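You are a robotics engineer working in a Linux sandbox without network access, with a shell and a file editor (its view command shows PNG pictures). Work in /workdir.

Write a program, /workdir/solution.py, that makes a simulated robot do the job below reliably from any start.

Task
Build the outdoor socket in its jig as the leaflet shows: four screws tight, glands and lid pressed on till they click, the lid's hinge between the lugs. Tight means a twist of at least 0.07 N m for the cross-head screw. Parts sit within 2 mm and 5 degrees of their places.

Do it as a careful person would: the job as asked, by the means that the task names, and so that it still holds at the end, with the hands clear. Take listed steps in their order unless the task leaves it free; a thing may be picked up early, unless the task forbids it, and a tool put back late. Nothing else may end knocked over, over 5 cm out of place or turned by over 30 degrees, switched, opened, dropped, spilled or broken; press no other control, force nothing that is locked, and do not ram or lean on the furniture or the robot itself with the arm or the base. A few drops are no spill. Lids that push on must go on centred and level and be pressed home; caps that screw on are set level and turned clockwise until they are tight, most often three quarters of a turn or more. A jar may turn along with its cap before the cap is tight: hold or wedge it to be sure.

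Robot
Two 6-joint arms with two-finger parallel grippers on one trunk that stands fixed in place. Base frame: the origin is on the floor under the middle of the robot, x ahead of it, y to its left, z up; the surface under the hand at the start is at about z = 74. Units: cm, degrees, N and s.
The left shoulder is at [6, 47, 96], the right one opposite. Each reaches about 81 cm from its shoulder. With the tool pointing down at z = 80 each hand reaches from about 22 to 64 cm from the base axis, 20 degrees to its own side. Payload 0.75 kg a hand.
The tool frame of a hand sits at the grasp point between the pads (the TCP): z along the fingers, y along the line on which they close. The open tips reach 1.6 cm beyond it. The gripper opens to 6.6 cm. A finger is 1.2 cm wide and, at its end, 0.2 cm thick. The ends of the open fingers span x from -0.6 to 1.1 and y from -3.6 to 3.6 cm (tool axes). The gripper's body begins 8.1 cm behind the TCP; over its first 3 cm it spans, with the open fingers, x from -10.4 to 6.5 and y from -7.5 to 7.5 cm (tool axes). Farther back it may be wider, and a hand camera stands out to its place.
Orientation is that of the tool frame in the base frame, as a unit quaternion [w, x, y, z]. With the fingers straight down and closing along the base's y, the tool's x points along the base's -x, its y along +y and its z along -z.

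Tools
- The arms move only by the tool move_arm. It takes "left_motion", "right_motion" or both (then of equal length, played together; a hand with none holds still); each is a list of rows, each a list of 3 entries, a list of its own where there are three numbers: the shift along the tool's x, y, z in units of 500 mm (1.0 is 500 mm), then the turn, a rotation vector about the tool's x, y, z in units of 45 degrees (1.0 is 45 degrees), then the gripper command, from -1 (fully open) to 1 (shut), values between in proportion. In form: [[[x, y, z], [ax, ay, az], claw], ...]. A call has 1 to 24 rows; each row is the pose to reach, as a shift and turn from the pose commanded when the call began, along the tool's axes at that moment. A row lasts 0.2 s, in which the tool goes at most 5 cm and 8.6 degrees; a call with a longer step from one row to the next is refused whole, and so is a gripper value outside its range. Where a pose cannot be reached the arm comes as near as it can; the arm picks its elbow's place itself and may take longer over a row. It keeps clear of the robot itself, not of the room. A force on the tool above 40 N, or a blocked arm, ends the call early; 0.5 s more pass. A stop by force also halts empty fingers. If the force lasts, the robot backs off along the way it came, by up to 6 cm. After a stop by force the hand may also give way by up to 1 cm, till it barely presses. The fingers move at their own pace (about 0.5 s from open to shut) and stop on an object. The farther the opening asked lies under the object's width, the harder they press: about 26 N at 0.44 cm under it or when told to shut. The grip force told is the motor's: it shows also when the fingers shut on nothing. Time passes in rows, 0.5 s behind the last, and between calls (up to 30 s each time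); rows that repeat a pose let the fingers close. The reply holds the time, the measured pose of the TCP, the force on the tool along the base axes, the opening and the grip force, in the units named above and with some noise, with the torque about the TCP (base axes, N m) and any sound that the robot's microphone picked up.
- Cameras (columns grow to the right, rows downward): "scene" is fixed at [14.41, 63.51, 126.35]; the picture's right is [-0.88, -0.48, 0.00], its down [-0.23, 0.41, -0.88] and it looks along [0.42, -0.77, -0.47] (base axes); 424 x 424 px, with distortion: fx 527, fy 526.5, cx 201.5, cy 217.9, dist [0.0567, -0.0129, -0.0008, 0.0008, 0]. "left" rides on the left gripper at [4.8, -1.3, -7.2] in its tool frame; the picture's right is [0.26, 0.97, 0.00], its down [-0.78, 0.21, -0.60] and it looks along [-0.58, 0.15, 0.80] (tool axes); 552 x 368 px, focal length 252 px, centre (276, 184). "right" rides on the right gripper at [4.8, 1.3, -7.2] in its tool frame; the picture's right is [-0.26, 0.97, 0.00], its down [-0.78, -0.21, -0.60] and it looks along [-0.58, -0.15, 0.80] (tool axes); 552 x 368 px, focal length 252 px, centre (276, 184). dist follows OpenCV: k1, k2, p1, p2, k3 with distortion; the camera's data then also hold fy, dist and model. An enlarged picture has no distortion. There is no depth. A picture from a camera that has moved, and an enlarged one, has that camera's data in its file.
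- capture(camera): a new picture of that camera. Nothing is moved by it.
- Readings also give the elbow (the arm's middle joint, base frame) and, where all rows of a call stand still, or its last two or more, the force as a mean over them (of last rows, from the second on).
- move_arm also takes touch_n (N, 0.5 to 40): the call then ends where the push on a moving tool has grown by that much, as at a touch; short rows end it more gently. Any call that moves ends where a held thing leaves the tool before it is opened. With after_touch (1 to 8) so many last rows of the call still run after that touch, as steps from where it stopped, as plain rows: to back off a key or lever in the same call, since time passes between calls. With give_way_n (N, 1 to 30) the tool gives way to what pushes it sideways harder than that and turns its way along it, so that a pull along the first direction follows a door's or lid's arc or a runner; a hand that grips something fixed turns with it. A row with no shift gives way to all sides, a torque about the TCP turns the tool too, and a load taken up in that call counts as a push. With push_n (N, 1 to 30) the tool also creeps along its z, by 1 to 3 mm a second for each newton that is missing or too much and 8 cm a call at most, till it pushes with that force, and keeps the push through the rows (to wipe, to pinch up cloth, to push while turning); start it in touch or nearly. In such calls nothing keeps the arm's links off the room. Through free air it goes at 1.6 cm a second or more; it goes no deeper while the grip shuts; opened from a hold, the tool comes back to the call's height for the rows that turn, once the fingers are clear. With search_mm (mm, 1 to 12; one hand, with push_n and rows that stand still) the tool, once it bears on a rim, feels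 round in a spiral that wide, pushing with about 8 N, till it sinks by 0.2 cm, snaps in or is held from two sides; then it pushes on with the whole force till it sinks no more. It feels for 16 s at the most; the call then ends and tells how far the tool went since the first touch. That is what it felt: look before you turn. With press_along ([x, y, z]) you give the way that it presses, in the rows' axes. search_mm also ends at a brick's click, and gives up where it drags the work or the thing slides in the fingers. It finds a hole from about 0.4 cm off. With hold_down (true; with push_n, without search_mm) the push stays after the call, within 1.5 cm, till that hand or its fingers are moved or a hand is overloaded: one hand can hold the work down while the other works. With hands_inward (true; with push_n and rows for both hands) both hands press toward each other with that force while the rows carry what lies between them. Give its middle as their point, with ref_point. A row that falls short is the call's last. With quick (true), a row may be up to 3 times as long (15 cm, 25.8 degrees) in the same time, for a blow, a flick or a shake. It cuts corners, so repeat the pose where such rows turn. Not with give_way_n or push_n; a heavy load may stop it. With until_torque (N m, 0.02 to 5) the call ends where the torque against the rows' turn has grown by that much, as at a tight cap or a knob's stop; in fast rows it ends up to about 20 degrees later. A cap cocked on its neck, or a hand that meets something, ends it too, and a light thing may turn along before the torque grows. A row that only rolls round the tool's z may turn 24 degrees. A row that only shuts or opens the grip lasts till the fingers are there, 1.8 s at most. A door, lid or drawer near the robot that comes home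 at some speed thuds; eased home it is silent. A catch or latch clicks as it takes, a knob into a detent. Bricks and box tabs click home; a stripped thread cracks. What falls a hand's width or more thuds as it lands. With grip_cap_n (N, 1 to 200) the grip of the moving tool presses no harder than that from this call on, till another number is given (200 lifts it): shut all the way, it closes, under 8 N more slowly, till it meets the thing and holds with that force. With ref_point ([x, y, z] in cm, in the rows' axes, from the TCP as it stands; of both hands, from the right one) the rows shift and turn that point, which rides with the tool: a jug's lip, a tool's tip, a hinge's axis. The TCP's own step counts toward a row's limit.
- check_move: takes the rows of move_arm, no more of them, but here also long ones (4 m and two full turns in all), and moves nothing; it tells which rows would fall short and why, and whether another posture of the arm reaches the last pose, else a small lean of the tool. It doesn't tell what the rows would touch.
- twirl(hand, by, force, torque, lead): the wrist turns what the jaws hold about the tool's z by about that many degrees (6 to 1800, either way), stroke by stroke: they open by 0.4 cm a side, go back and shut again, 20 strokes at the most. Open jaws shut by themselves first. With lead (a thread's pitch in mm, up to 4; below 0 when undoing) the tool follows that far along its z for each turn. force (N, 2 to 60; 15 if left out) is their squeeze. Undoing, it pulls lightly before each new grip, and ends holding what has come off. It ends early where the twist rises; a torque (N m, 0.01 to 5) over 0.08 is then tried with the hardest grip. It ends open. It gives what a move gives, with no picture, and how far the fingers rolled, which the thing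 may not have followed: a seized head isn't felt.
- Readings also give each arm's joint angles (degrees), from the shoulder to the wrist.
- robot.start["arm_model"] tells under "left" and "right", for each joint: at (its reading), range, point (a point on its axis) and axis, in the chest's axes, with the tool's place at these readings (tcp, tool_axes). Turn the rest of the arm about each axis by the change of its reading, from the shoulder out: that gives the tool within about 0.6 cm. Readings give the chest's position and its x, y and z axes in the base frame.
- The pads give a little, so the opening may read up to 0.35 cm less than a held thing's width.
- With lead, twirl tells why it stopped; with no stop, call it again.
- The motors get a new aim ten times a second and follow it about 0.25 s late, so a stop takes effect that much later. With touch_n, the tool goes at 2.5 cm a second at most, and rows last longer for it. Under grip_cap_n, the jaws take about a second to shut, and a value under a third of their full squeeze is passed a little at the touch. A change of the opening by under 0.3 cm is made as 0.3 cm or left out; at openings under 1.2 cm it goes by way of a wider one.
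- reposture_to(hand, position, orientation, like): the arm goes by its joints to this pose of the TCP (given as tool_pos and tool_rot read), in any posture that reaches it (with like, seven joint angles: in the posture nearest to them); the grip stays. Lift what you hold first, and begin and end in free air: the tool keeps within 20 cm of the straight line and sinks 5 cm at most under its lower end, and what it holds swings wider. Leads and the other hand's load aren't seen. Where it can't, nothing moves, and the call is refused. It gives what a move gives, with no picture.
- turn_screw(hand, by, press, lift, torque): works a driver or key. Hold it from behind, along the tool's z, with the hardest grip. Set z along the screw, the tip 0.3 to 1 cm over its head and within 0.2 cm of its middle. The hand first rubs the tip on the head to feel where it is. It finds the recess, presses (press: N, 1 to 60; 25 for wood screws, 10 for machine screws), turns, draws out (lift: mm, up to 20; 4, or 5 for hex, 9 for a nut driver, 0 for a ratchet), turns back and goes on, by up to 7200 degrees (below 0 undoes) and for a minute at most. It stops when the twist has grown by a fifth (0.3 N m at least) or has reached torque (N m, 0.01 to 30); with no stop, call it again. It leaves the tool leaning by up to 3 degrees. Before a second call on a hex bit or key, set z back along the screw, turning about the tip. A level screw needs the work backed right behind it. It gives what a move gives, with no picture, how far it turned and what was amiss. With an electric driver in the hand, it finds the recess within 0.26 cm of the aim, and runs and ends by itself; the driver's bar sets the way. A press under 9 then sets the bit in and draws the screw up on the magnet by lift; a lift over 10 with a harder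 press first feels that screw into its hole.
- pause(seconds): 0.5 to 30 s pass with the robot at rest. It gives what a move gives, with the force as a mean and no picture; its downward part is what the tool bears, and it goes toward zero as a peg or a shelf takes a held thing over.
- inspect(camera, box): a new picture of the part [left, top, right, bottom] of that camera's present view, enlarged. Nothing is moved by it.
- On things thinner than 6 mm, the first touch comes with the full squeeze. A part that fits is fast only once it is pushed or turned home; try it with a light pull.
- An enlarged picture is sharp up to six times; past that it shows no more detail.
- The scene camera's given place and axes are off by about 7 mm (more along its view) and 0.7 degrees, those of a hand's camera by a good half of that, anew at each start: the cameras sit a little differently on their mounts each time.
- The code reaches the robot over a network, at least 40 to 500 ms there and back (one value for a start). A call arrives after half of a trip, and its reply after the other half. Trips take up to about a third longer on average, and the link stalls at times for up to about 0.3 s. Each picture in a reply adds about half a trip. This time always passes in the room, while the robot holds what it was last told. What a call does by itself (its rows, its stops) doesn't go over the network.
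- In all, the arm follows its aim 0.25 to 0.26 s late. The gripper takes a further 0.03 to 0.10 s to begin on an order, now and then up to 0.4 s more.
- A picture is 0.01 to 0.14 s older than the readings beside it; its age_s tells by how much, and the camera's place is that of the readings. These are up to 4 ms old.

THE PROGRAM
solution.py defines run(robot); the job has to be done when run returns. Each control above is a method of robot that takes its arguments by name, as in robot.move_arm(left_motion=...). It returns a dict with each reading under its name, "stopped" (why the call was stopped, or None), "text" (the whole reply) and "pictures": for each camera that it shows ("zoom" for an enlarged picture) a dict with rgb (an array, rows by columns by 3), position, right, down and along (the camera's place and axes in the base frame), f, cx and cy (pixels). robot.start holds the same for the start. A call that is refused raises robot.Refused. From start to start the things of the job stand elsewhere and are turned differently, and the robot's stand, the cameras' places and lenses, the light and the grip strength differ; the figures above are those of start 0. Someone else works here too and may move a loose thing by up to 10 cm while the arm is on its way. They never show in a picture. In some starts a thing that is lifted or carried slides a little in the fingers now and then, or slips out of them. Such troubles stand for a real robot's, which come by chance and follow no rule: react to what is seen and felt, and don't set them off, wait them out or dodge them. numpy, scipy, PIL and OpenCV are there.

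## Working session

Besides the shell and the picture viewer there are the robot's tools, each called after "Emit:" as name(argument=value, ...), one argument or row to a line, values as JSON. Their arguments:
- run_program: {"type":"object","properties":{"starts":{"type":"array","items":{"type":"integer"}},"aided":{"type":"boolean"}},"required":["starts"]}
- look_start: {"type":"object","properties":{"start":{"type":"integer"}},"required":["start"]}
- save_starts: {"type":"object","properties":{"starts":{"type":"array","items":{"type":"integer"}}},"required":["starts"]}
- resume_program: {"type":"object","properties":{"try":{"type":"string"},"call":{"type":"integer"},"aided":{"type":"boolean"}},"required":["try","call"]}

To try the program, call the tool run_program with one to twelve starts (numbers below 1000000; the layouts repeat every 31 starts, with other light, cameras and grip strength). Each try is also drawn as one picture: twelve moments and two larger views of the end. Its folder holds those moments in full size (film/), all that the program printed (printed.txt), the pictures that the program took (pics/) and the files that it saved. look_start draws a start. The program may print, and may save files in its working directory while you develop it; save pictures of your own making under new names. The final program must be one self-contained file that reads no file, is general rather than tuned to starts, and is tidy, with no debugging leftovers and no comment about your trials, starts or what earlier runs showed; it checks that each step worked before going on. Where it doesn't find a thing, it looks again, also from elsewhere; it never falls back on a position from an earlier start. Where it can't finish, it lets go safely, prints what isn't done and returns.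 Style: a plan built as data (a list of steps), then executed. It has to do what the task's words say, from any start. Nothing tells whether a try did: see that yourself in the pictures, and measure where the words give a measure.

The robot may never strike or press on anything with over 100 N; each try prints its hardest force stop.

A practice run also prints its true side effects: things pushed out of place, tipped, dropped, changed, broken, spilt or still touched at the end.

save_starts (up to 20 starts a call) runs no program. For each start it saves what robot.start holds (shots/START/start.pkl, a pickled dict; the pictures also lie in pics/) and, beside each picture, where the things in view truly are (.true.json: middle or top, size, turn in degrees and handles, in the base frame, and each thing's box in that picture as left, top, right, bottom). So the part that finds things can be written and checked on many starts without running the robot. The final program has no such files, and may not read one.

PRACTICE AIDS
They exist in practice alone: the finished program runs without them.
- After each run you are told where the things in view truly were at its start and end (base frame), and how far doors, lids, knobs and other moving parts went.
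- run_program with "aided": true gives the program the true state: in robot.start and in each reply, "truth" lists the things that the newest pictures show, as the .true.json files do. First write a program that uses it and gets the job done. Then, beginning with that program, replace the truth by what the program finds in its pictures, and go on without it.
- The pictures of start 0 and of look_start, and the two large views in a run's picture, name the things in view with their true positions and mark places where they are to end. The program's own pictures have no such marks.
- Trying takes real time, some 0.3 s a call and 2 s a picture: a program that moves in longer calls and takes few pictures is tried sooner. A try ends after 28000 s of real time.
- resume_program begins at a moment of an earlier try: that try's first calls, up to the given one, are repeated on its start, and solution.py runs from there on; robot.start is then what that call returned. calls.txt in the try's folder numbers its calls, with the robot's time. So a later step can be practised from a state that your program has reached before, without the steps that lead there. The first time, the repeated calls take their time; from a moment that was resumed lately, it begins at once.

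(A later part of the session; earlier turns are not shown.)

Emit:
run_program(
  starts=[260,261,262,263,264,265,266,267,268,269,270,271],
  aided=true,
)

```text
start 260: the program ran to its end; ended at 882 s after 473 calls; force stops 0; side effects: none; picture: runs/076_start260/film.png
truly, at the start (base frame, cm): large socket box middle [38.4, -6.4, 76.5], turned -95.0 degrees; terminal strip middle [57.0, 5.2, 74.7], turned -121.0 degrees; large gasket middle [36.1, 21.7, 75.4], turned -87.0 degrees; large socket insert middle [38.8, 9.2, 76.2], turned -34.0 degrees; large cable gland middle [50.4, -20.4, 75.5], turned 85.0 degrees; large cable gland middle [49.7, -27.6, 75.5], turned 85.0 degrees; cross-head screw middle [45.7, -25.4, 75.2], turned 85.0 degrees; large socket lid middle [48.8, 25.8, 74.6], turned -80.0 degrees; electric cross screwdriver middle [60.2, -22.3, 89.9], turned -96.0 degrees; screw stand middle [48.1, -23.9, 74.6], turned -95.0 degrees; way bar (green end pushed in: it drives in; red: o middle [59.8, -22.3, 84.8], slid to 0.5 (shut -0.5, open 0.5); cross screwdriver middle [59.4, -30.6, 84.1], turned -96.0 degrees; gasket rest middle [36.1, 21.7, 74.6], turned -87.0 degrees; electric cross screwdriver shaft middle [60.3, -22.3, 79.5], turned to -0.0 degrees (shut 0.0, open 360.0); tool block middle [59.9, -26.6, 77.5], turned -96.0 degrees
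truly, at the end (base frame, cm): large socket box middle [50.4, -5.0, 77.9], turned -90.0 degrees; terminal strip middle [50.3, -5.0, 76.4], turned 180.0 degrees; large gasket middle [50.4, -5.0, 80.5], turned -90.0 degrees; large socket insert middle [50.5, -5.1, 79.9], turned -90.0 degrees; large cable gland middle [50.4, -1.7, 77.3], turned 0.0 degrees; cross-head screw middle [52.7, -2.7, 80.8], turned 104.0 degrees; cross-head screw middle [45.8, -25.2, 75.2], turned 84.0 degrees; large socket lid middle [48.8, 25.8, 74.6], turned -80.0 degrees; electric cross screwdriver middle [60.2, -22.3, 89.9], turned -96.0 degrees; screw stand middle [48.2, -23.8, 74.6], turned -96.0 degrees; tool block middle [59.9, -26.6, 77.5], turned -96.0 degrees; cross screwdriver middle [59.4, -30.6, 84.1], turned -96.0 degrees; outdoor socket leaflet middle [80.9, 7.7, 87.3], turned -92.0 degrees; gasket rest middle [36.1, 21.7, 74.6], turned -87.0 degrees; spring clip middle [45.4, 43.4, 77.7], turned -90.0 degrees; spring clip middle [45.4, 47.8, 77.7], turned -90.0 degrees
truly, parts that move: way bar (green end pushed in: it drives in; red: o slides from -5 (shut) to 5 (open) mm: 5 at the start, 5 to 5 on the way, 5 at the end; electric cross screwdriver shaft turns from 0 (shut) to 360 (open) degrees: -0 at the start, -0 to -0 on the way, -0 at the end
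CRASH solution.py", line 2617, in run
    try: experiment(b)
         ~~~~~~~~~~^^^
  File "solution.py", line 2638, in experiment
    try: step(*args); break
         ~~~~^^^^^^^
  File "solution.py", line 2257, in fit
    self.verify(part)
    ~~~~~~~~~~~^^^^^^
  File "solution.py", line 2246, in verify
    seen |= self.sits(arm, part, seat) is not None
            ~~~~~~~~~^^^^^^^^^^^^^^^^^
  File "solution.py", line 2223, in sits
    fit, enough = self.match(arm, pic, part, [seat], 0.2, spread(0.15, 0.02, 6, 4), STANDING_SCREW), 0.47
                  ~~~~~~~~~~^^^^^^^^^^^^^^^^^^^^^^^^^^^^^^^^^^^^^^^^^^^^^^^^^^^^^^^^^^^^^^^^^^^^^^^
TypeError: _m() takes 7 positional arguments but 8 were given

start 261: the program ran to its end; ended at 979 s after 611 calls; force stops 0; side effects: none; picture: runs/076_start261/film.png
truly, at the start (base frame, cm): large socket box middle [50.4, 9.2, 76.5], turned -70.0 degrees; terminal strip middle [34.0, 29.6, 74.7], turned -116.0 degrees; large gasket middle [39.8, 19.0, 75.4], turned -82.0 degrees; large socket insert middle [38.8, 6.7, 76.2], turned 143.0 degrees; large cable gland middle [47.0, -19.9, 75.5], turned 86.0 degrees; large cable gland middle [46.5, -27.0, 75.5], turned 86.0 degrees; cross-head screw middle [42.9, -17.8, 75.2], turned 86.0 degrees; large socket lid middle [62.4, 15.6, 74.6], turned 136.0 degrees; gasket rest middle [39.8, 19.0, 74.6], turned -82.0 degrees; electric cross screwdriver middle [61.2, -19.1, 89.9], turned -90.0 degrees; way bar (green end pushed in: it drives in; red: o middle [60.7, -19.1, 84.8], slid to 0.5 (shut -0.5, open 0.5); screw stand middle [44.7, -23.4, 74.6], turned -94.0 degrees; spring clip middle [45.4, 43.4, 77.7], turned -90.0 degrees; terminal cover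 middle [55.9, 39.5, 75.0], turned -90.0 degrees; cross screwdriver middle [61.3, -27.4, 84.1], turned -90.0 degrees
truly, at the end (base frame, cm): large socket box middle [50.4, -5.0, 77.9], turned 90.0 degrees; terminal strip middle [50.3, -5.0, 76.4], turned -179.0 degrees; large gasket middle [50.4, -5.0, 80.5], turned 0.0 degrees; large socket insert middle [50.5, -5.1, 79.9], turned -90.0 degrees; large cable gland middle [50.3, -1.7, 77.3], turned 0.0 degrees; cross-head screw middle [52.6, -2.7, 80.8], turned 0.0 degrees; large socket lid middle [62.4, 15.6, 74.6], turned 136.0 degrees; way bar (green end pushed in: it drives in; red: o middle [60.6, -19.1, 84.8], slid to 0.5 (shut -0.5, open 0.5); electric cross screwdriver middle [61.0, -19.1, 89.9], turned -89.0 degrees; electric cross screwdriver shaft middle [61.3, -19.1, 79.5], turned to 3.8 degrees (shut 0.0, open 360.0); tool block middle [61.3, -23.3, 77.5], turned -90.0 degrees; screw stand middle [44.7, -23.3, 74.6], turned -95.0 degrees; gasket rest middle [39.7, 19.1, 74.6], turned -82.0 degrees; outdoor socket leaflet middle [79.7, 7.2, 87.3], turned -90.0 degrees; spring clip middle [45.4, 43.4, 77.7], turned -90.0 degrees; spring clip middle [45.4, 47.8, 77.7], turned -90.0 degrees
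truly, parts that move: way bar (green end pushed in: it drives in; red: o slides from -5 (shut) to 5 (open) mm: 5 at the start, 5 to 5 on the way, 5 at the end; electric cross screwdriver shaft turns from 0 (shut) to 360 (open) degrees: -0 at the start, -0 to 4 on the way, 3.8 at the end
CRASH solution.py", line 2617, in run
    try: experiment(b)
         ~~~~~~~~~~^^^
  File "solution.py", line 2638, in experiment
    try: step(*args); break
         ~~~~^^^^^^^
  File "solution.py", line 2257, in fit
    self.verify(part)
    ~~~~~~~~~~~^^^^^^
  File "solution.py", line 2246, in verify
    seen |= self.sits(arm, part, seat) is not None
            ~~~~~~~~~^^^^^^^^^^^^^^^^^
  File "solution.py", line 2223, in sits
    fit, enough = self.match(arm, pic, part, [seat], 0.2, spread(0.15, 0.02, 6, 4), STANDING_SCREW), 0.47
                  ~~~~~~~~~~^^^^^^^^^^^^^^^^^^^^^^^^^^^^^^^^^^^^^^^^^^^^^^^^^^^^^^^^^^^^^^^^^^^^^^^
TypeError: _m() takes 7 positional arguments but 8 were given

start 262: the program ran to its end; ended at 1100 s after 568 calls; force stops 0; side effects: none; picture: runs/076_start262/film.png
truly, at the start (base frame, cm): large socket box middle [37.6, 3.3, 76.5], turned 36.0 degrees; terminal strip middle [58.9, 5.9, 74.7], turned -68.0 degrees; large gasket middle [46.7, 27.1, 75.4], turned -81.0 degrees; large socket insert middle [39.5, 16.9, 76.2], turned 11.0 degrees; large cable gland middle [41.5, -18.2, 75.5], turned 64.0 degrees; large cable gland middle [38.3, -24.6, 75.5], turned 64.0 degrees; cross-head screw middle [38.5, -14.7, 75.2], turned 64.0 degrees; cross-head screw middle [36.9, -17.9, 75.2], turned 64.0 degrees; cross-head screw middle [35.3, -21.2, 75.2], turned 64.0 degrees; cross-head screw middle [33.8, -24.4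, 75.2], turned 64.0 degrees; large socket lid middle [56.8, 17.2, 74.6], turned -67.0 degrees; screw stand middle [38.0, -20.6, 74.6], turned -116.0 degrees; electric cross screwdriver middle [62.0, -20.3, 89.9], turned -89.0 degrees; way bar (green end pushed in: it drives in; red: o middle [61.5, -20.3, 84.8], slid to 0.5 (shut -0.5, open 0.5); cross screwdriver middle [62.3, -28.6, 84.1], turned -89.0 degrees; electric cross screwdriver shaft middle [62.1, -20.2, 79.5], turned to -0.0 degrees (shut 0.0, open 360.0)
truly, at the end (base frame, cm): large socket box middle [50.4, -5.0, 77.9], turned 90.0 degrees; terminal strip middle [50.4, -5.0, 76.4], turned -180.0 degrees; large gasket middle [50.4, -5.0, 80.5], turned 180.0 degrees; large socket insert middle [50.5, -5.0, 79.9], turned -90.0 degrees; large cable gland middle [50.4, -1.7, 77.3], turned 0.0 degrees; large cable gland middle [50.4, -8.3, 77.3], turned -180.0 degrees; cross-head screw middle [52.7, -2.7, 80.8], turned 35.0 degrees; cross-head screw middle [36.6, -17.6, 75.2], turned 65.0 degrees; cross-head screw middle [35.1, -20.9, 75.2], turned 65.0 degrees; cross-head screw middle [33.6, -24.2, 75.2], turned 65.0 degrees; large socket lid middle [56.8, 17.2, 74.6], turned -67.0 degrees; way bar (green end pushed in: it drives in; red: o middle [61.5, -20.3, 84.9], slid to 0.5 (shut -0.5, open 0.5); electric cross screwdriver middle [62.1, -20.3, 89.9], turned -89.0 degrees; electric cross screwdriver shaft middle [62.0, -20.3, 79.5], turned to 2.4 degrees (shut 0.0, open 360.0); outdoor socket leaflet middle [75.5, 10.7, 87.3], turned -100.0 degrees; tool block middle [62.1, -24.5, 77.5], turned -88.0 degrees
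truly, parts that move: way bar (green end pushed in: it drives in; red: o slides from -5 (shut) to 5 (open) mm: 5 at the start, 5 to 5 on the way, 5 at the end; electric cross screwdriver shaft turns from 0 (shut) to 360 (open) degrees: -0 at the start, -0 to 3.4 on the way, 2.4 at the end
CRASH solution.py", line 2617, in run
    try: experiment(b)
         ~~~~~~~~~~^^^
  File "solution.py", line 2638, in experiment
    try: step(*args); break
         ~~~~^^^^^^^
  File "solution.py", line 2257, in fit
    self.verify(part)
    ~~~~~~~~~~~^^^^^^
  File "solution.py", line 2246, in verify
    seen |= self.sits(arm, part, seat) is not None
            ~~~~~~~~~^^^^^^^^^^^^^^^^^
  File "solution.py", line 2223, in sits
    fit, enough = self.match(arm, pic, part, [seat], 0.2, spread(0.15, 0.02, 6, 4), STANDING_SCREW), 0.47
                  ~~~~~~~~~~^^^^^^^^^^^^^^^^^^^^^^^^^^^^^^^^^^^^^^^^^^^^^^^^^^^^^^^^^^^^^^^^^^^^^^^
TypeError: _m() takes 7 positional arguments but 8 were given

start 263: the program ran to its end; ended at 846 s after 498 calls; force stops 0; side effects: none; picture: runs/076_start263/film.png
truly, at the start (base frame, cm): large socket box middle [34.5, 2.6, 76.5], turned 46.0 degrees; terminal strip middle [56.9, 0.4, 74.7], turned 47.0 degrees; large gasket middle [44.5, 13.0, 75.4], turned -90.0 degrees; large socket insert middle [64.0, 25.3, 76.2], turned 179.0 degrees; large cable gland middle [41.9, -30.4, 75.5], turned 57.0 degrees; large cable gland middle [37.9, -36.4, 75.5], turned 57.0 degrees; cross-head screw middle [39.4, -26.6, 75.2], turned 57.0 degrees; cross-head screw middle [37.4, -29.6, 75.2], turned 57.0 degrees; cross-head screw middle [35.4, -32.6, 75.2], turned 57.0 degrees; cross-head screw middle [33.4, -35.6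, 75.2], turned 57.0 degrees; large socket lid middle [55.0, 16.0, 74.6], turned 122.0 degrees; gasket rest middle [44.5, 13.0, 74.6], turned -90.0 degrees; electric cross screwdriver middle [58.1, -29.1, 89.9], turned -88.0 degrees; way bar (green end pushed in: it drives in; red: o middle [57.6, -29.1, 84.8], slid to 0.5 (shut -0.5, open 0.5); screw stand middle [38.2, -32.4, 74.6], turned -123.0 degrees; cross screwdriver middle [58.4, -37.4, 84.1], turned -89.0 degrees
truly, at the end (base frame, cm): large socket box middle [50.4, -15.0, 77.9], turned -90.0 degrees; terminal strip middle [50.4, -15.0, 76.4], turned 0.0 degrees; large gasket middle [50.4, -15.0, 80.5], turned -90.0 degrees; large socket insert middle [50.5, -15.0, 79.9], turned -90.0 degrees; large cable gland middle [50.5, -11.7, 77.3], turned 180.0 degrees; large cable gland middle [50.4, -18.3, 77.3], turned 180.0 degrees; cross-head screw middle [52.7, -12.7, 80.8], turned -37.0 degrees; large socket lid middle [55.0, 16.0, 74.6], turned 122.0 degrees; way bar (green end pushed in: it drives in; red: o middle [57.6, -29.1, 84.8], slid to 0.5 (shut -0.5, open 0.5); electric cross screwdriver middle [58.1, -29.1, 89.9], turned -88.0 degrees; tool block middle [58.3, -33.3, 77.5], turned -88.0 degrees; cross screwdriver middle [58.4, -37.4, 84.1], turned -89.0 degrees; outdoor socket leaflet middle [76.0, -0.8, 87.3], turned -92.0 degrees; screw stand middle [38.1, -32.4, 74.6], turned -123.0 degrees; gasket rest middle [44.5, 13.0, 74.6], turned -90.0 degrees; spring clip middle [45.4, 33.4, 77.7], turned -90.0 degrees
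truly, parts that move: way bar (green end pushed in: it drives in; red: o slides from -5 (shut) to 5 (open) mm: 5 at the start, 5 to 5 on the way, 5 at the end; electric cross screwdriver shaft turns from 0 (shut) to 360 (open) degrees: -0 at the start, -0 to -0 on the way, -0 at the end
CRASH solution.py", line 2617, in run
    try: experiment(b)
         ~~~~~~~~~~^^^
  File "solution.py", line 2638, in experiment
    try: step(*args); break
         ~~~~^^^^^^^
  File "solution.py", line 2257, in fit
    self.verify(part)
    ~~~~~~~~~~~^^^^^^
  File "solution.py", line 2246, in verify
    seen |= self.sits(arm, part, seat) is not None
            ~~~~~~~~~^^^^^^^^^^^^^^^^^
  File "solution.py", line 2223, in sits
    fit, enough = self.match(arm, pic, part, [seat], 0.2, spread(0.15, 0.02, 6, 4), STANDING_SCREW), 0.47
                  ~~~~~~~~~~^^^^^^^^^^^^^^^^^^^^^^^^^^^^^^^^^^^^^^^^^^^^^^^^^^^^^^^^^^^^^^^^^^^^^^^
TypeError: _m() takes 7 positional arguments but 8 were given

start 264: the program ran to its end; ended at 1162 s after 636 calls; force stops 0; side effects: none; picture: runs/076_start264/film.png
truly, at the start (base frame, cm): large socket box middle [30.8, 3.9, 76.5], turned 41.0 degrees; terminal strip middle [50.5, 17.2, 74.7], turned -91.0 degrees; large gasket middle [38.2, 30.4, 75.4], turned -73.0 degrees; large socket insert middle [59.6, -10.0, 76.2], turned 35.0 degrees; large cable gland middle [43.3, -19.3, 75.5], turned 69.0 degrees; large cable gland middle [40.7, -26.1, 75.5], turned 69.0 degrees; cross-head screw middle [40.0, -16.2, 75.2], turned 69.0 degrees; cross-head screw middle [38.7, -19.5, 75.2], turned 69.0 degrees; cross-head screw middle [37.4, -22.9, 75.2], turned 69.0 degrees; cross-head screw middle [36.2, -26.3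, 75.2], turned 69.0 degrees; large socket lid middle [55.9, 9.5, 74.6], turned 80.0 degrees; electric cross screwdriver middle [58.6, -22.7, 89.9], turned -78.0 degrees; screw stand middle [40.1, -22.1, 74.6], turned -111.0 degrees; way bar (green end pushed in: it drives in; red: o middle [58.2, -22.7, 84.8], slid to 0.5 (shut -0.5, open 0.5); electric cross screwdriver shaft middle [58.7, -22.6, 79.5], turned to -0.0 degrees (shut 0.0, open 360.0); cross screwdriver middle [60.5, -30.8, 84.1], turned -78.0 degrees
truly, at the end (base frame, cm): large socket box middle [50.4, -5.0, 77.9], turned -90.0 degrees; terminal strip middle [50.4, -5.0, 76.4], turned 0.0 degrees; large gasket middle [50.4, -5.0, 80.5], turned 90.0 degrees; large socket insert middle [50.5, -5.1, 79.9], turned -90.0 degrees; large cable gland middle [50.4, -1.7, 77.3], turned 0.0 degrees; cross-head screw middle [52.7, -2.7, 80.8], turned 125.0 degrees; cross-head screw middle [38.7, -19.5, 75.2], turned 69.0 degrees; large socket lid middle [55.9, 9.5, 74.6], turned 80.0 degrees; electric cross screwdriver middle [58.9, -22.4, 89.9], turned -75.0 degrees; electric cross screwdriver shaft middle [58.9, -22.6, 79.5], turned to -164.9 degrees (shut 0.0, open 360.0); outdoor socket leaflet middle [76.4, 2.6, 87.3], turned -90.0 degrees; screw stand middle [40.1, -22.0, 74.6], turned -111.0 degrees; tool block middle [59.8, -26.8, 77.5], turned -78.0 degrees; gasket rest middle [38.1, 30.5, 74.6], turned -72.0 degrees; spring clip middle [45.4, 43.4, 77.7], turned -90.0 degrees; spring clip middle [45.4, 47.8, 77.7], turned -90.0 degrees
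truly, parts that move: way bar (green end pushed in: it drives in; red: o slides from -5 (shut) to 5 (open) mm: 5 at the start, 5 to 5 on the way, 5 at the end; electric cross screwdriver shaft turns from 0 (shut) to 360 (open) degrees: -0 at the start, -164.9 to 2.9 on the way, -164.9 at the end
CRASH solution.py", line 2617, in run
    try: experiment(b)
         ~~~~~~~~~~^^^
  File "solution.py", line 2638, in experiment
    try: step(*args); break
         ~~~~^^^^^^^
  File "solution.py", line 2257, in fit
    self.verify(part)
    ~~~~~~~~~~~^^^^^^
  File "solution.py", line 2246, in verify
    seen |= self.sits(arm, part, seat) is not None
            ~~~~~~~~~^^^^^^^^^^^^^^^^^
  File "solution.py", line 2223, in sits
    fit, enough = self.match(arm, pic, part, [seat], 0.2, spread(0.15, 0.02, 6, 4), STANDING_SCREW), 0.47
                  ~~~~~~~~~~^^^^^^^^^^^^^^^^^^^^^^^^^^^^^^^^^^^^^^^^^^^^^^^^^^^^^^^^^^^^^^^^^^^^^^^
TypeError: _m() takes 7 positional arguments but 8 were given

start 265: the program ran to its end; ended at 810 s after 437 calls; force stops 0; side effects: none; picture: runs/076_start265/film.png
truly, at the start (base frame, cm): large socket box middle [37.1, 7.0, 76.5], turned 173.0 degrees; terminal strip middle [36.0, -5.3, 74.7], turned -89.0 degrees; large gasket middle [38.4, 21.4, 75.4], turned -92.0 degrees; large socket insert middle [25.8, 16.9, 76.2], turned 119.0 degrees; large cable gland middle [42.0, -23.5, 75.5], turned 86.0 degrees; large cable gland middle [41.6, -30.7, 75.5], turned 86.0 degrees; large socket lid middle [52.9, 19.7, 74.6], turned 172.0 degrees; gasket rest middle [38.4, 21.4, 74.6], turned -92.0 degrees; screw stand middle [39.8, -27.1, 74.6], turned -94.0 degrees; electric cross screwdriver middle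 [63.1, -25.4, 89.9], turned -110.0 degrees; cross screwdriver middle [60.3, -33.3, 84.1], turned -110.0 degrees; spring clip middle [45.4, 43.4, 77.7], turned -90.0 degrees; way bar (green end pushed in: it drives in; red: o middle [62.6, -25.2, 84.8], slid to 0.5 (shut -0.5, open 0.5); terminal cover middle [55.9, 39.5, 75.0], turned -90.0 degrees
truly, at the end (base frame, cm): large socket box middle [50.3, -5.0, 77.9], turned 90.0 degrees; terminal strip middle [50.3, -5.0, 76.4], turned 0.0 degrees; large gasket middle [50.4, -5.1, 80.5], turned -90.0 degrees; large socket insert middle [50.4, -5.1, 79.9], turned -90.0 degrees; large cable gland middle [50.3, -1.8, 77.3], turned 0.0 degrees; cross-head screw middle [52.6, -2.8, 80.8], turned 4.0 degrees; large socket lid middle [52.9, 19.7, 74.6], turned 172.0 degrees; electric cross screwdriver middle [63.1, -25.4, 89.9], turned -110.0 degrees; outdoor socket leaflet middle [78.1, 5.5, 87.3], turned -83.0 degrees; tool block middle [61.7, -29.4, 77.5], turned -110.0 degrees; screw stand middle [39.7, -27.0, 74.6], turned -94.0 degrees; gasket rest middle [38.3, 21.3, 74.6], turned -92.0 degrees; spring clip middle [45.4, 43.4, 77.7], turned -90.0 degrees; spring clip middle [45.4, 47.8, 77.7], turned -90.0 degrees; pillar thumb nut middle [45.4, 52.2, 76.7], turned 90.0 degrees; peg strip middle [45.4, 50.0, 75.1], turned -90.0 degrees
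truly, parts that move: way bar (green end pushed in: it drives in; red: o slides from -5 (shut) to 5 (open) mm: 5 at the start, 5 to 5 on the way, 5 at the end; electric cross screwdriver shaft turns from 0 (shut) to 360 (open) degrees: -0 at the start, -0 to -0 on the way, -0 at the end
CRASH solution.py", line 2617, in run
    try: experiment(b)
         ~~~~~~~~~~^^^
  File "solution.py", line 2638, in experiment
    try: step(*args); break
         ~~~~^^^^^^^
  File "solution.py", line 2257, in fit
    self.verify(part)
    ~~~~~~~~~~~^^^^^^
  File "solution.py", line 2246, in verify
    seen |= self.sits(arm, part, seat) is not None
            ~~~~~~~~~^^^^^^^^^^^^^^^^^
  File "solution.py", line 2223, in sits
    fit, enough = self.match(arm, pic, part, [seat], 0.2, spread(0.15, 0.02, 6, 4), STANDING_SCREW), 0.47
                  ~~~~~~~~~~^^^^^^^^^^^^^^^^^^^^^^^^^^^^^^^^^^^^^^^^^^^^^^^^^^^^^^^^^^^^^^^^^^^^^^^
TypeError: _m() takes 7 positional arguments but 8 were given

start 266: the program ran to its end; ended at 1188 s after 770 calls; force stops 0; side effects: none; picture: runs/076_start266/film.png
truly, at the start (base frame, cm): large socket box middle [41.2, 9.0, 76.5], turned 131.0 degrees; terminal strip middle [38.4, -3.5, 74.7], turned 76.0 degrees; large gasket middle [44.5, 32.6, 75.4], turned -95.0 degrees; large socket insert middle [36.5, -11.1, 76.2], turned 169.0 degrees; large cable gland middle [45.9, -25.0, 75.5], turned 96.0 degrees; large cable gland middle [46.6, -32.2, 75.5], turned 96.0 degrees; cross-head screw middle [41.6, -23.6, 75.2], turned 96.0 degrees; cross-head screw middle [41.9, -27.2, 75.2], turned 96.0 degrees; large socket lid middle [46.6, 22.0, 74.6], turned 105.0 degrees; electric cross screwdriver middle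 [60.5, -20.8, 89.9], turned -88.0 degrees; screw stand middle [44.3, -28.9, 74.6], turned -84.0 degrees; way bar (green end pushed in: it drives in; red: o middle [60.0, -20.8, 84.8], slid to 0.5 (shut -0.5, open 0.5); cross screwdriver middle [60.8, -29.1, 84.1], turned -88.0 degrees; electric cross screwdriver shaft middle [60.5, -20.8, 79.5], turned to -0.0 degrees (shut 0.0, open 360.0); tool block middle [60.7, -25.0, 77.5], turned -88.0 degrees; gasket rest middle [44.5, 32.6, 74.6], turned -95.0 degrees
truly, at the end (base frame, cm): large socket box middle [50.4, -5.0, 77.9], turned 91.0 degrees; terminal strip middle [50.3, -5.0, 76.4], turned 0.0 degrees; large socket insert middle [50.5, -5.0, 79.9], turned -90.0 degrees; large cable gland middle [50.3, -1.7, 77.3], turned -179.0 degrees; cross-head screw middle [52.6, -2.7, 80.8], turned 15.0 degrees; cross-head screw middle [41.7, -26.8, 75.2], turned 95.0 degrees; large socket lid middle [46.6, 22.0, 74.6], turned 105.0 degrees; electric cross screwdriver middle [60.7, -20.7, 89.9], turned -73.0 degrees; electric cross screwdriver shaft middle [60.6, -20.7, 79.5], turned to -212.3 degrees (shut 0.0, open 360.0); tool block middle [60.7, -25.0, 77.5], turned -88.0 degrees; outdoor socket leaflet middle [78.7, 6.7, 87.3], turned -91.0 degrees; cross screwdriver middle [60.7, -29.1, 84.1], turned -88.0 degrees; screw stand middle [44.1, -28.5, 74.6], turned -85.0 degrees; gasket rest middle [44.5, 32.7, 74.6], turned -95.0 degrees; spring clip middle [45.4, 43.4, 77.7], turned -90.0 degrees; spring clip middle [45.4, 47.8, 77.7], turned -90.0 degrees
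truly, parts that move: way bar (green end pushed in: it drives in; red: o slides from -5 (shut) to 5 (open) mm: 5 at the start, 5 to 5 on the way, 5 at the end; electric cross screwdriver shaft turns from 0 (shut) to 360 (open) degrees: -0 at the start, -212.3 to 1.3 on the way, -212.3 at the end
TROUBLE in 8 set the insert on the gasket : could not find the insert
TROUBLE in 8 set the insert on the gasket : could not find the insert
TROUBLE in 8 set the insert on the gasket : the insert slipped out of the fingers
CRASH solution.py", line 2617, in run
    try: experiment(b)
         ~~~~~~~~~~^^^
  File "solution.py", line 2638, in experiment
    try: step(*args); break
         ~~~~^^^^^^^
  File "solution.py", line 2257, in fit
    self.verify(part)
    ~~~~~~~~~~~^^^^^^
  File "solution.py", line 2246, in verify
    seen |= self.sits(arm, part, seat) is not None
            ~~~~~~~~~^^^^^^^^^^^^^^^^^
  File "solution.py", line 2223, in sits
    fit, enough = self.match(arm, pic, part, [seat], 0.2, spread(0.15, 0.02, 6, 4), STANDING_SCREW), 0.47
                  ~~~~~~~~~~^^^^^^^^^^^^^^^^^^^^^^^^^^^^^^^^^^^^^^^^^^^^^^^^^^^^^^^^^^^^^^^^^^^^^^^
TypeError: _m() takes 7 positional arguments but 8 were given

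start 267: the program ran to its end; ended at 1008 s after 567 calls; force stops 0; side effects: none; picture: runs/076_start267/film.png
truly, at the start (base frame, cm): large socket box middle [39.6, 9.2, 76.5], turned 72.0 degrees; terminal strip middle [50.0, 10.9, 74.7], turned -69.0 degrees; large gasket middle [43.9, 32.4, 75.4], turned -105.0 degrees; large socket insert middle [34.0, -5.7, 76.2], turned 160.0 degrees; large cable gland middle [45.5, -20.4, 75.5], turned 60.0 degrees; large cable gland middle [41.9, -26.7, 75.5], turned 60.0 degrees; cross-head screw middle [42.7, -16.8, 75.2], turned 60.0 degrees; cross-head screw middle [40.9, -19.9, 75.2], turned 60.0 degrees; cross-head screw middle [39.1, -23.1, 75.2], turned 60.0 degrees; cross-head screw middle [37.4, -26.2, 75.2], turned 60.0 degrees; large socket lid middle [61.8, 6.3, 74.6], turned -27.0 degrees; electric cross screwdriver middle [60.0, -21.7, 89.9], turned -86.0 degrees; screw stand middle [41.9, -22.7, 74.6], turned -120.0 degrees; way bar (green end pushed in: it drives in; red: o middle [59.6, -21.7, 84.8], slid to 0.5 (shut -0.5, open 0.5); cross screwdriver middle [60.8, -30.0, 84.1], turned -86.0 degrees; electric cross screwdriver shaft middle [60.1, -21.7, 79.5], turned to -0.0 degrees (shut 0.0, open 360.0)
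truly, at the end (base frame, cm): large socket box middle [50.4, -5.0, 77.9], turned 90.0 degrees; terminal strip middle [50.4, -5.0, 76.4], turned 0.0 degrees; large gasket middle [50.4, -5.0, 80.5], turned 91.0 degrees; large socket insert middle [50.5, -5.0, 79.9], turned -90.0 degrees; large cable gland middle [50.4, -1.7, 77.3], turned 0.0 degrees; large cable gland middle [50.5, -8.3, 77.3], turned -180.0 degrees; cross-head screw middle [52.7, -2.7, 80.8], turned 95.0 degrees; cross-head screw middle [41.0, -19.7, 75.2], turned 60.0 degrees; cross-head screw middle [39.2, -22.8, 75.2], turned 60.0 degrees; large socket lid middle [61.8, 6.3, 74.6], turned -27.0 degrees; way bar (green end pushed in: it drives in; red: o middle [59.5, -21.9, 84.8], slid to 0.5 (shut -0.5, open 0.5); electric cross screwdriver middle [60.0, -21.9, 89.9], turned -81.0 degrees; electric cross screwdriver shaft middle [60.0, -21.7, 79.5], turned to -256.5 degrees (shut 0.0, open 360.0); screw stand middle [42.0, -22.5, 74.6], turned -120.0 degrees; tool block middle [60.3, -25.9, 77.5], turned -85.0 degrees; outdoor socket leaflet middle [80.7, 2.8, 87.3], turned -87.0 degrees
truly, parts that move: way bar (green end pushed in: it drives in; red: o slides from -5 (shut) to 5 (open) mm: 5 at the start, 5 to 5 on the way, 5 at the end; electric cross screwdriver shaft turns from 0 (shut) to 360 (open) degrees: -0 at the start, -256.5 to 1.7 on the way, -256.5 at the end
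CRASH solution.py", line 2617, in run
    try: experiment(b)
         ~~~~~~~~~~^^^
  File "solution.py", line 2638, in experiment
    try: step(*args); break
         ~~~~^^^^^^^
  File "solution.py", line 2257, in fit
    self.verify(part)
    ~~~~~~~~~~~^^^^^^
  File "solution.py", line 2246, in verify
    seen |= self.sits(arm, part, seat) is not None
            ~~~~~~~~~^^^^^^^^^^^^^^^^^
  File "solution.py", line 2223, in sits
    fit, enough = self.match(arm, pic, part, [seat], 0.2, spread(0.15, 0.02, 6, 4), STANDING_SCREW), 0.47
                  ~~~~~~~~~~^^^^^^^^^^^^^^^^^^^^^^^^^^^^^^^^^^^^^^^^^^^^^^^^^^^^^^^^^^^^^^^^^^^^^^^
TypeError: _m() takes 7 positional arguments but 8 were given

start 268: the program ran to its end; ended at 1148 s after 561 calls; force stops 0; side effects: none; picture: runs/076_start268/film.png
truly, at the start (base frame, cm): large socket box middle [45.0, 11.1, 76.5], turned -150.0 degrees; terminal strip middle [51.6, -14.2, 74.7], turned 73.0 degrees; large gasket middle [43.1, 26.4, 75.4], turned -70.0 degrees; large socket insert middle [55.5, 6.8, 76.2], turned 149.0 degrees; large cable gland middle [37.7, -15.7, 75.5], turned 89.0 degrees; large cable gland middle [37.5, -22.9, 75.5], turned 89.0 degrees; cross-head screw middle [33.6, -13.7, 75.2], turned 89.0 degrees; cross-head screw middle [33.5, -17.3, 75.2], turned 89.0 degrees; cross-head screw middle [33.4, -20.9, 75.2], turned 89.0 degrees; cross-head screw middle [33.3, -24.5, 75.2], turned 89.0 degrees; large socket lid middle [55.0, 16.7, 74.6], turned 153.0 degrees; screw stand middle [35.6, -19.3, 74.6], turned -91.0 degrees; gasket rest middle [43.1, 26.4, 74.6], turned -70.0 degrees; electric cross screwdriver middle [60.8, -23.6, 89.9], turned -90.0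 degrees; way bar (green end pushed in: it drives in; red: o middle [60.3, -23.6, 84.8], slid to 0.5 (shut -0.5, open 0.5)
truly, at the end (base frame, cm): large socket box middle [50.4, -5.0, 77.9], turned 90.0 degrees; large gasket middle [50.4, -5.0, 80.5], turned 90.0 degrees; large socket insert middle [50.5, -5.1, 79.9], turned -90.0 degrees; large cable gland middle [50.4, -1.7, 77.3], turned 180.0 degrees; large cable gland middle [50.4, -8.3, 77.3], turned 180.0 degrees; cross-head screw middle [52.7, -2.7, 80.8], turned 90.0 degrees; cross-head screw middle [33.3, -17.2, 75.2], turned 89.0 degrees; cross-head screw middle [33.3, -20.8, 75.2], turned 89.0 degrees; cross-head screw middle [33.2, -24.4, 75.2], turned 89.0 degrees; large socket lid middle [55.0, 16.7, 74.6], turned 153.0 degrees; way bar (green end pushed in: it drives in; red: o middle [60.5, -23.6, 84.9], slid to 0.5 (shut -0.5, open 0.5); electric cross screwdriver middle [61.0, -23.5, 89.9], turned -83.0 degrees; outdoor socket leaflet middle [77.1, 9.1, 87.3], turned -102.0 degrees; screw stand middle [35.5, -19.1, 74.6], turned -91.0 degrees; tool block middle [60.9, -27.8, 77.5], turned -90.0 degrees; cross screwdriver middle [60.9, -31.9, 84.1], turned -90.0 degrees
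truly, parts that move: way bar (green end pushed in: it drives in; red: o slides from -5 (shut) to 5 (open) mm: 5 at the start, 5 to 5 on the way, 5 at the end; electric cross screwdriver shaft turns from 0 (shut) to 360 (open) degrees: -0 at the start, -162.1 to 2.3 on the way, -162.1 at the end
CRASH solution.py", line 2617, in run
    try: experiment(b)
         ~~~~~~~~~~^^^
  File "solution.py", line 2638, in experiment
    try: step(*args); break
         ~~~~^^^^^^^
  File "solution.py", line 2257, in fit
    self.verify(part)
    ~~~~~~~~~~~^^^^^^
  File "solution.py", line 2246, in verify
    seen |= self.sits(arm, part, seat) is not None
            ~~~~~~~~~^^^^^^^^^^^^^^^^^
  File "solution.py", line 2223, in sits
    fit, enough = self.match(arm, pic, part, [seat], 0.2, spread(0.15, 0.02, 6, 4), STANDING_SCREW), 0.47
                  ~~~~~~~~~~^^^^^^^^^^^^^^^^^^^^^^^^^^^^^^^^^^^^^^^^^^^^^^^^^^^^^^^^^^^^^^^^^^^^^^^
TypeError: _m() takes 7 positional arguments but 8 were given

start 269: the program ran to its end; ended at 839 s after 525 calls; force stops 0; side effects: none; picture: runs/076_start269/film.png
truly, at the start (base frame, cm): large socket box middle [31.8, -1.4, 76.5], turned 115.0 degrees; terminal strip middle [32.6, 13.7, 74.7], turned 153.0 degrees; large gasket middle [46.1, 27.3, 75.4], turned -121.0 degrees; large socket insert middle [48.7, 7.6, 76.2], turned -157.0 degrees; large cable gland middle [35.5, -18.9, 75.5], turned 114.0 degrees; large cable gland middle [38.4, -25.5, 75.5], turned 114.0 degrees; cross-head screw middle [32.4, -22.3, 75.2], turned 114.0 degrees; cross-head screw middle [33.8, -25.6, 75.2], turned 114.0 degrees; cross-head screw middle [35.3, -28.9, 75.2], turned 114.0 degrees; large socket lid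 middle [49.8, 16.6, 74.6], turned 2.0 degrees; electric cross screwdriver middle [58.4, -20.4, 89.9], turned -87.0 degrees; way bar (green end pushed in: it drives in; red: o middle [57.9, -20.4, 84.8], slid to 0.5 (shut -0.5, open 0.5); screw stand middle [35.2, -23.1, 74.6], turned -66.0 degrees; cross screwdriver middle [58.9, -28.7, 84.1], turned -87.0 degrees; electric cross screwdriver shaft middle [58.5, -20.4, 79.5], turned to -0.0 degrees (shut 0.0, open 360.0); tool block middle [58.7, -24.6, 77.5], turned -87.0 degrees
truly, at the end (base frame, cm): large socket box middle [50.4, -5.0, 77.9], turned -90.0 degrees; terminal strip middle [50.3, -5.0, 76.4], turned 1.0 degrees; large gasket middle [50.3, -5.0, 80.5], turned 90.0 degrees; large socket insert middle [50.5, -5.0, 79.9], turned -90.0 degrees; large cable gland middle [50.4, -1.7, 77.3], turned -180.0 degrees; large cable gland middle [50.4, -8.2, 77.3], turned 0.0 degrees; cross-head screw middle [52.6, -2.7, 80.8], turned 121.0 degrees; cross-head screw middle [32.3, -22.1, 75.2], turned 114.0 degrees; cross-head screw middle [33.8, -25.4, 75.2], turned 114.0 degrees; cross-head screw middle [35.2, -28.7, 75.2], turned 114.0 degrees; large socket lid middle [49.8, 16.6, 74.6], turned 2.0 degrees; way bar (green end pushed in: it drives in; red: o middle [58.1, -20.4, 84.9], slid to 0.5 (shut -0.5, open 0.5); electric cross screwdriver middle [58.6, -20.2, 89.9], turned -71.0 degrees; tool block middle [58.7, -24.6, 77.5], turned -87.0 degrees; cross screwdriver middle [58.9, -28.7, 84.1], turned -87.0 degrees; outdoor socket leaflet middle [79.1, 10.5, 87.3], turned -88.0 degrees
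truly, parts that move: way bar (green end pushed in: it drives in; red: o slides from -5 (shut) to 5 (open) mm: 5 at the start, 5 to 5 on the way, 5 at the end; electric cross screwdriver shaft turns from 0 (shut) to 360 (open) degrees: -0 at the start, -101.3 to 1.6 on the way, -101.3 at the end
CRASH solution.py", line 2617, in run
    try: experiment(b)
         ~~~~~~~~~~^^^
  File "solution.py", line 2638, in experiment
    try: step(*args); break
         ~~~~^^^^^^^
  File "solution.py", line 2257, in fit
    self.verify(part)
    ~~~~~~~~~~~^^^^^^
  File "solution.py", line 2246, in verify
    seen |= self.sits(arm, part, seat) is not None
            ~~~~~~~~~^^^^^^^^^^^^^^^^^
  File "solution.py", line 2223, in sits
    fit, enough = self.match(arm, pic, part, [seat], 0.2, spread(0.15, 0.02, 6, 4), STANDING_SCREW), 0.47
                  ~~~~~~~~~~^^^^^^^^^^^^^^^^^^^^^^^^^^^^^^^^^^^^^^^^^^^^^^^^^^^^^^^^^^^^^^^^^^^^^^^
TypeError: _m() takes 7 positional arguments but 8 were given

start 270: the program ran to its end; ended at 847 s after 519 calls; force stops 0; side effects: none; picture: runs/076_start270/film.png
truly, at the start (base frame, cm): large socket box middle [34.4, 4.1, 76.5], turned 102.0 degrees; terminal strip middle [56.1, 9.0, 74.7], turned -132.0 degrees; large gasket middle [53.9, 27.9, 75.4], turned -68.0 degrees; large socket insert middle [30.8, 19.7, 76.2], turned -6.0 degrees; large cable gland middle [48.4, -23.5, 75.5], turned 96.0 degrees; large cable gland middle [49.1, -30.7, 75.5], turned 96.0 degrees; cross-head screw middle [44.0, -22.2, 75.2], turned 96.0 degrees; cross-head screw middle [44.4, -25.7, 75.2], turned 96.0 degrees; cross-head screw middle [44.8, -29.3, 75.2], turned 96.0 degrees; cross-head screw middle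 [45.1, -32.9, 75.2], turned 96.0 degrees; large socket lid middle [47.2, 10.1, 74.6], turned 146.0 degrees; electric cross screwdriver middle [60.4, -20.2, 89.9], turned -99.0 degrees; cross screwdriver middle [59.1, -28.5, 84.1], turned -99.0 degrees; way bar (green end pushed in: it drives in; red: o middle [59.9, -20.1, 84.8], slid to 0.5 (shut -0.5, open 0.5); screw stand middle [46.8, -27.4, 74.6], turned -84.0 degrees; electric cross screwdriver shaft middle [60.4, -20.2, 79.5], turned to -0.0 degrees (shut 0.0, open 360.0)
truly, at the end (base frame, cm): large socket box middle [50.4, -5.0, 77.9], turned 90.0 degrees; terminal strip middle [50.4, -5.0, 76.4], turned 179.0 degrees; large gasket middle [50.4, -5.0, 80.5], turned 0.0 degrees; large socket insert middle [50.5, -5.1, 79.9], turned -90.0 degrees; large cable gland middle [50.4, -1.7, 77.3], turned 0.0 degrees; cross-head screw middle [52.7, -2.7, 80.8], turned 4.0 degrees; large socket lid middle [47.2, 10.1, 74.6], turned 146.0 degrees; way bar (green end pushed in: it drives in; red: o middle [60.0, -20.1, 84.9], slid to 0.5 (shut -0.5, open 0.5); electric cross screwdriver middle [60.5, -20.2, 89.9], turned -96.0 degrees; electric cross screwdriver shaft middle [60.5, -20.2, 79.5], turned to -0.9 degrees (shut 0.0, open 360.0); tool block middle [59.7, -24.4, 77.5], turned -99.0 degrees; cross screwdriver middle [59.1, -28.5, 84.1], turned -99.0 degrees; outdoor socket leaflet middle [78.4, 7.3, 87.3], turned -83.0 degrees; screw stand middle [47.0, -27.4, 74.6], turned -84.0 degrees; gasket rest middle [53.8, 28.0, 74.6], turned -68.0 degrees; spring clip middle [45.4, 43.4, 77.7], turned -90.0 degrees
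truly, parts that move: way bar (green end pushed in: it drives in; red: o slides from -5 (shut) to 5 (open) mm: 5 at the start, 5 to 5 on the way, 5 at the end; electric cross screwdriver shaft turns from 0 (shut) to 360 (open) degrees: -0 at the start, -0.9 to 0.4 on the way, -0.9 at the end
CRASH solution.py", line 2617, in run
    try: experiment(b)
         ~~~~~~~~~~^^^
  File "solution.py", line 2638, in experiment
    try: step(*args); break
         ~~~~^^^^^^^
  File "solution.py", line 2257, in fit
    self.verify(part)
    ~~~~~~~~~~~^^^^^^
  File "solution.py", line 2246, in verify
    seen |= self.sits(arm, part, seat) is not None
            ~~~~~~~~~^^^^^^^^^^^^^^^^^
  File "solution.py", line 2223, in sits
    fit, enough = self.match(arm, pic, part, [seat], 0.2, spread(0.15, 0.02, 6, 4), STANDING_SCREW), 0.47
                  ~~~~~~~~~~^^^^^^^^^^^^^^^^^^^^^^^^^^^^^^^^^^^^^^^^^^^^^^^^^^^^^^^^^^^^^^^^^^^^^^^
TypeError: _m() takes 7 positional arguments but 8 were given

start 271: the program ran to its end; ended at 704 s after 447 calls; force stops 0; side effects: none; picture: runs/076_start271/film.png
truly, at the start (base frame, cm): large socket box middle [38.0, -3.5, 76.5], turned 160.0 degrees; terminal strip middle [58.1, 21.1, 74.7], turned 126.0 degrees; large gasket middle [47.7, 23.5, 75.4], turned -129.0 degrees; large socket insert middle [63.2, 0.2, 76.2], turned -86.0 degrees; large cable gland middle [45.8, -23.0, 75.5], turned 73.0 degrees; large cable gland middle [43.6, -29.9, 75.5], turned 73.0 degrees; cross-head screw middle [42.3, -20.0, 75.2], turned 73.0 degrees; cross-head screw middle [41.2, -23.5, 75.2], turned 73.0 degrees; cross-head screw middle [40.2, -26.9, 75.2], turned 73.0 degrees; cross-head screw middle [39.1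, -30.4, 75.2], turned 73.0 degrees; large socket lid middle [63.5, 11.0, 74.6], turned 27.0 degrees; electric cross screwdriver middle [58.7, -20.0, 89.9], turned -78.0 degrees; cross screwdriver middle [60.5, -28.1, 84.1], turned -78.0 degrees; way bar (green end pushed in: it drives in; red: o middle [58.3, -20.1, 84.8], slid to 0.5 (shut -0.5, open 0.5); gasket rest middle [47.7, 23.5, 74.6], turned -129.0 degrees; screw stand middle [42.8, -26.0, 74.6], turned -107.0 degrees
truly, at the end (base frame, cm): large socket box middle [50.4, -5.0, 77.9], turned 90.0 degrees; terminal strip middle [50.4, -5.0, 76.4], turned 0.0 degrees; large gasket middle [50.4, -5.0, 80.5], turned 90.0 degrees; large socket insert middle [50.5, -5.1, 79.9], turned -90.0 degrees; large cable gland middle [50.4, -8.3, 77.3], turned 0.0 degrees; cross-head screw middle [52.7, -2.7, 80.8], turned -22.0 degrees; cross-head screw middle [39.0, -30.3, 75.2], turned 73.0 degrees; large socket lid middle [63.5, 11.0, 74.6], turned 27.0 degrees; way bar (green end pushed in: it drives in; red: o middle [58.3, -20.1, 84.8], slid to 0.5 (shut -0.5, open 0.5); electric cross screwdriver middle [58.7, -20.0, 89.9], turned -78.0 degrees; electric cross screwdriver shaft middle [58.8, -20.0, 79.5], turned to -0.0 degrees (shut 0.0, open 360.0); tool block middle [59.7, -24.1, 77.5], turned -78.0 degrees; cross screwdriver middle [60.5, -28.1, 84.1], turned -78.0 degrees; outdoor socket leaflet middle [79.8, 5.4, 87.3], turned -93.0 degrees; screw stand middle [42.7, -25.9, 74.6], turned -108.0 degrees; gasket rest middle [47.7, 23.6, 74.6], turned -129.0 degrees
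truly, parts that move: way bar (green end pushed in: it drives in; red: o slides from -5 (shut) to 5 (open) mm: 5 at the start, 5 to 5 on the way, 5 at the end; electric cross screwdriver shaft turns from 0 (shut) to 360 (open) degrees: -0 at the start, -0 to -0 on the way, -0 at the end
CRASH solution.py", line 2617, in run
    try: experiment(b)
         ~~~~~~~~~~^^^
  File "solution.py", line 2638, in experiment
    try: step(*args); break
         ~~~~^^^^^^^
  File "solution.py", line 2257, in fit
    self.verify(part)
    ~~~~~~~~~~~^^^^^^
  File "solution.py", line 2246, in verify
    seen |= self.sits(arm, part, seat) is not None
            ~~~~~~~~~^^^^^^^^^^^^^^^^^
  File "solution.py", line 2223, in sits
    fit, enough = self.match(arm, pic, part, [seat], 0.2, spread(0.15, 0.02, 6, 4), STANDING_SCREW), 0.47
                  ~~~~~~~~~~^^^^^^^^^^^^^^^^^^^^^^^^^^^^^^^^^^^^^^^^^^^^^^^^^^^^^^^^^^^^^^^^^^^^^^^
TypeError: _m() takes 7 positional arguments but 8 were given
```

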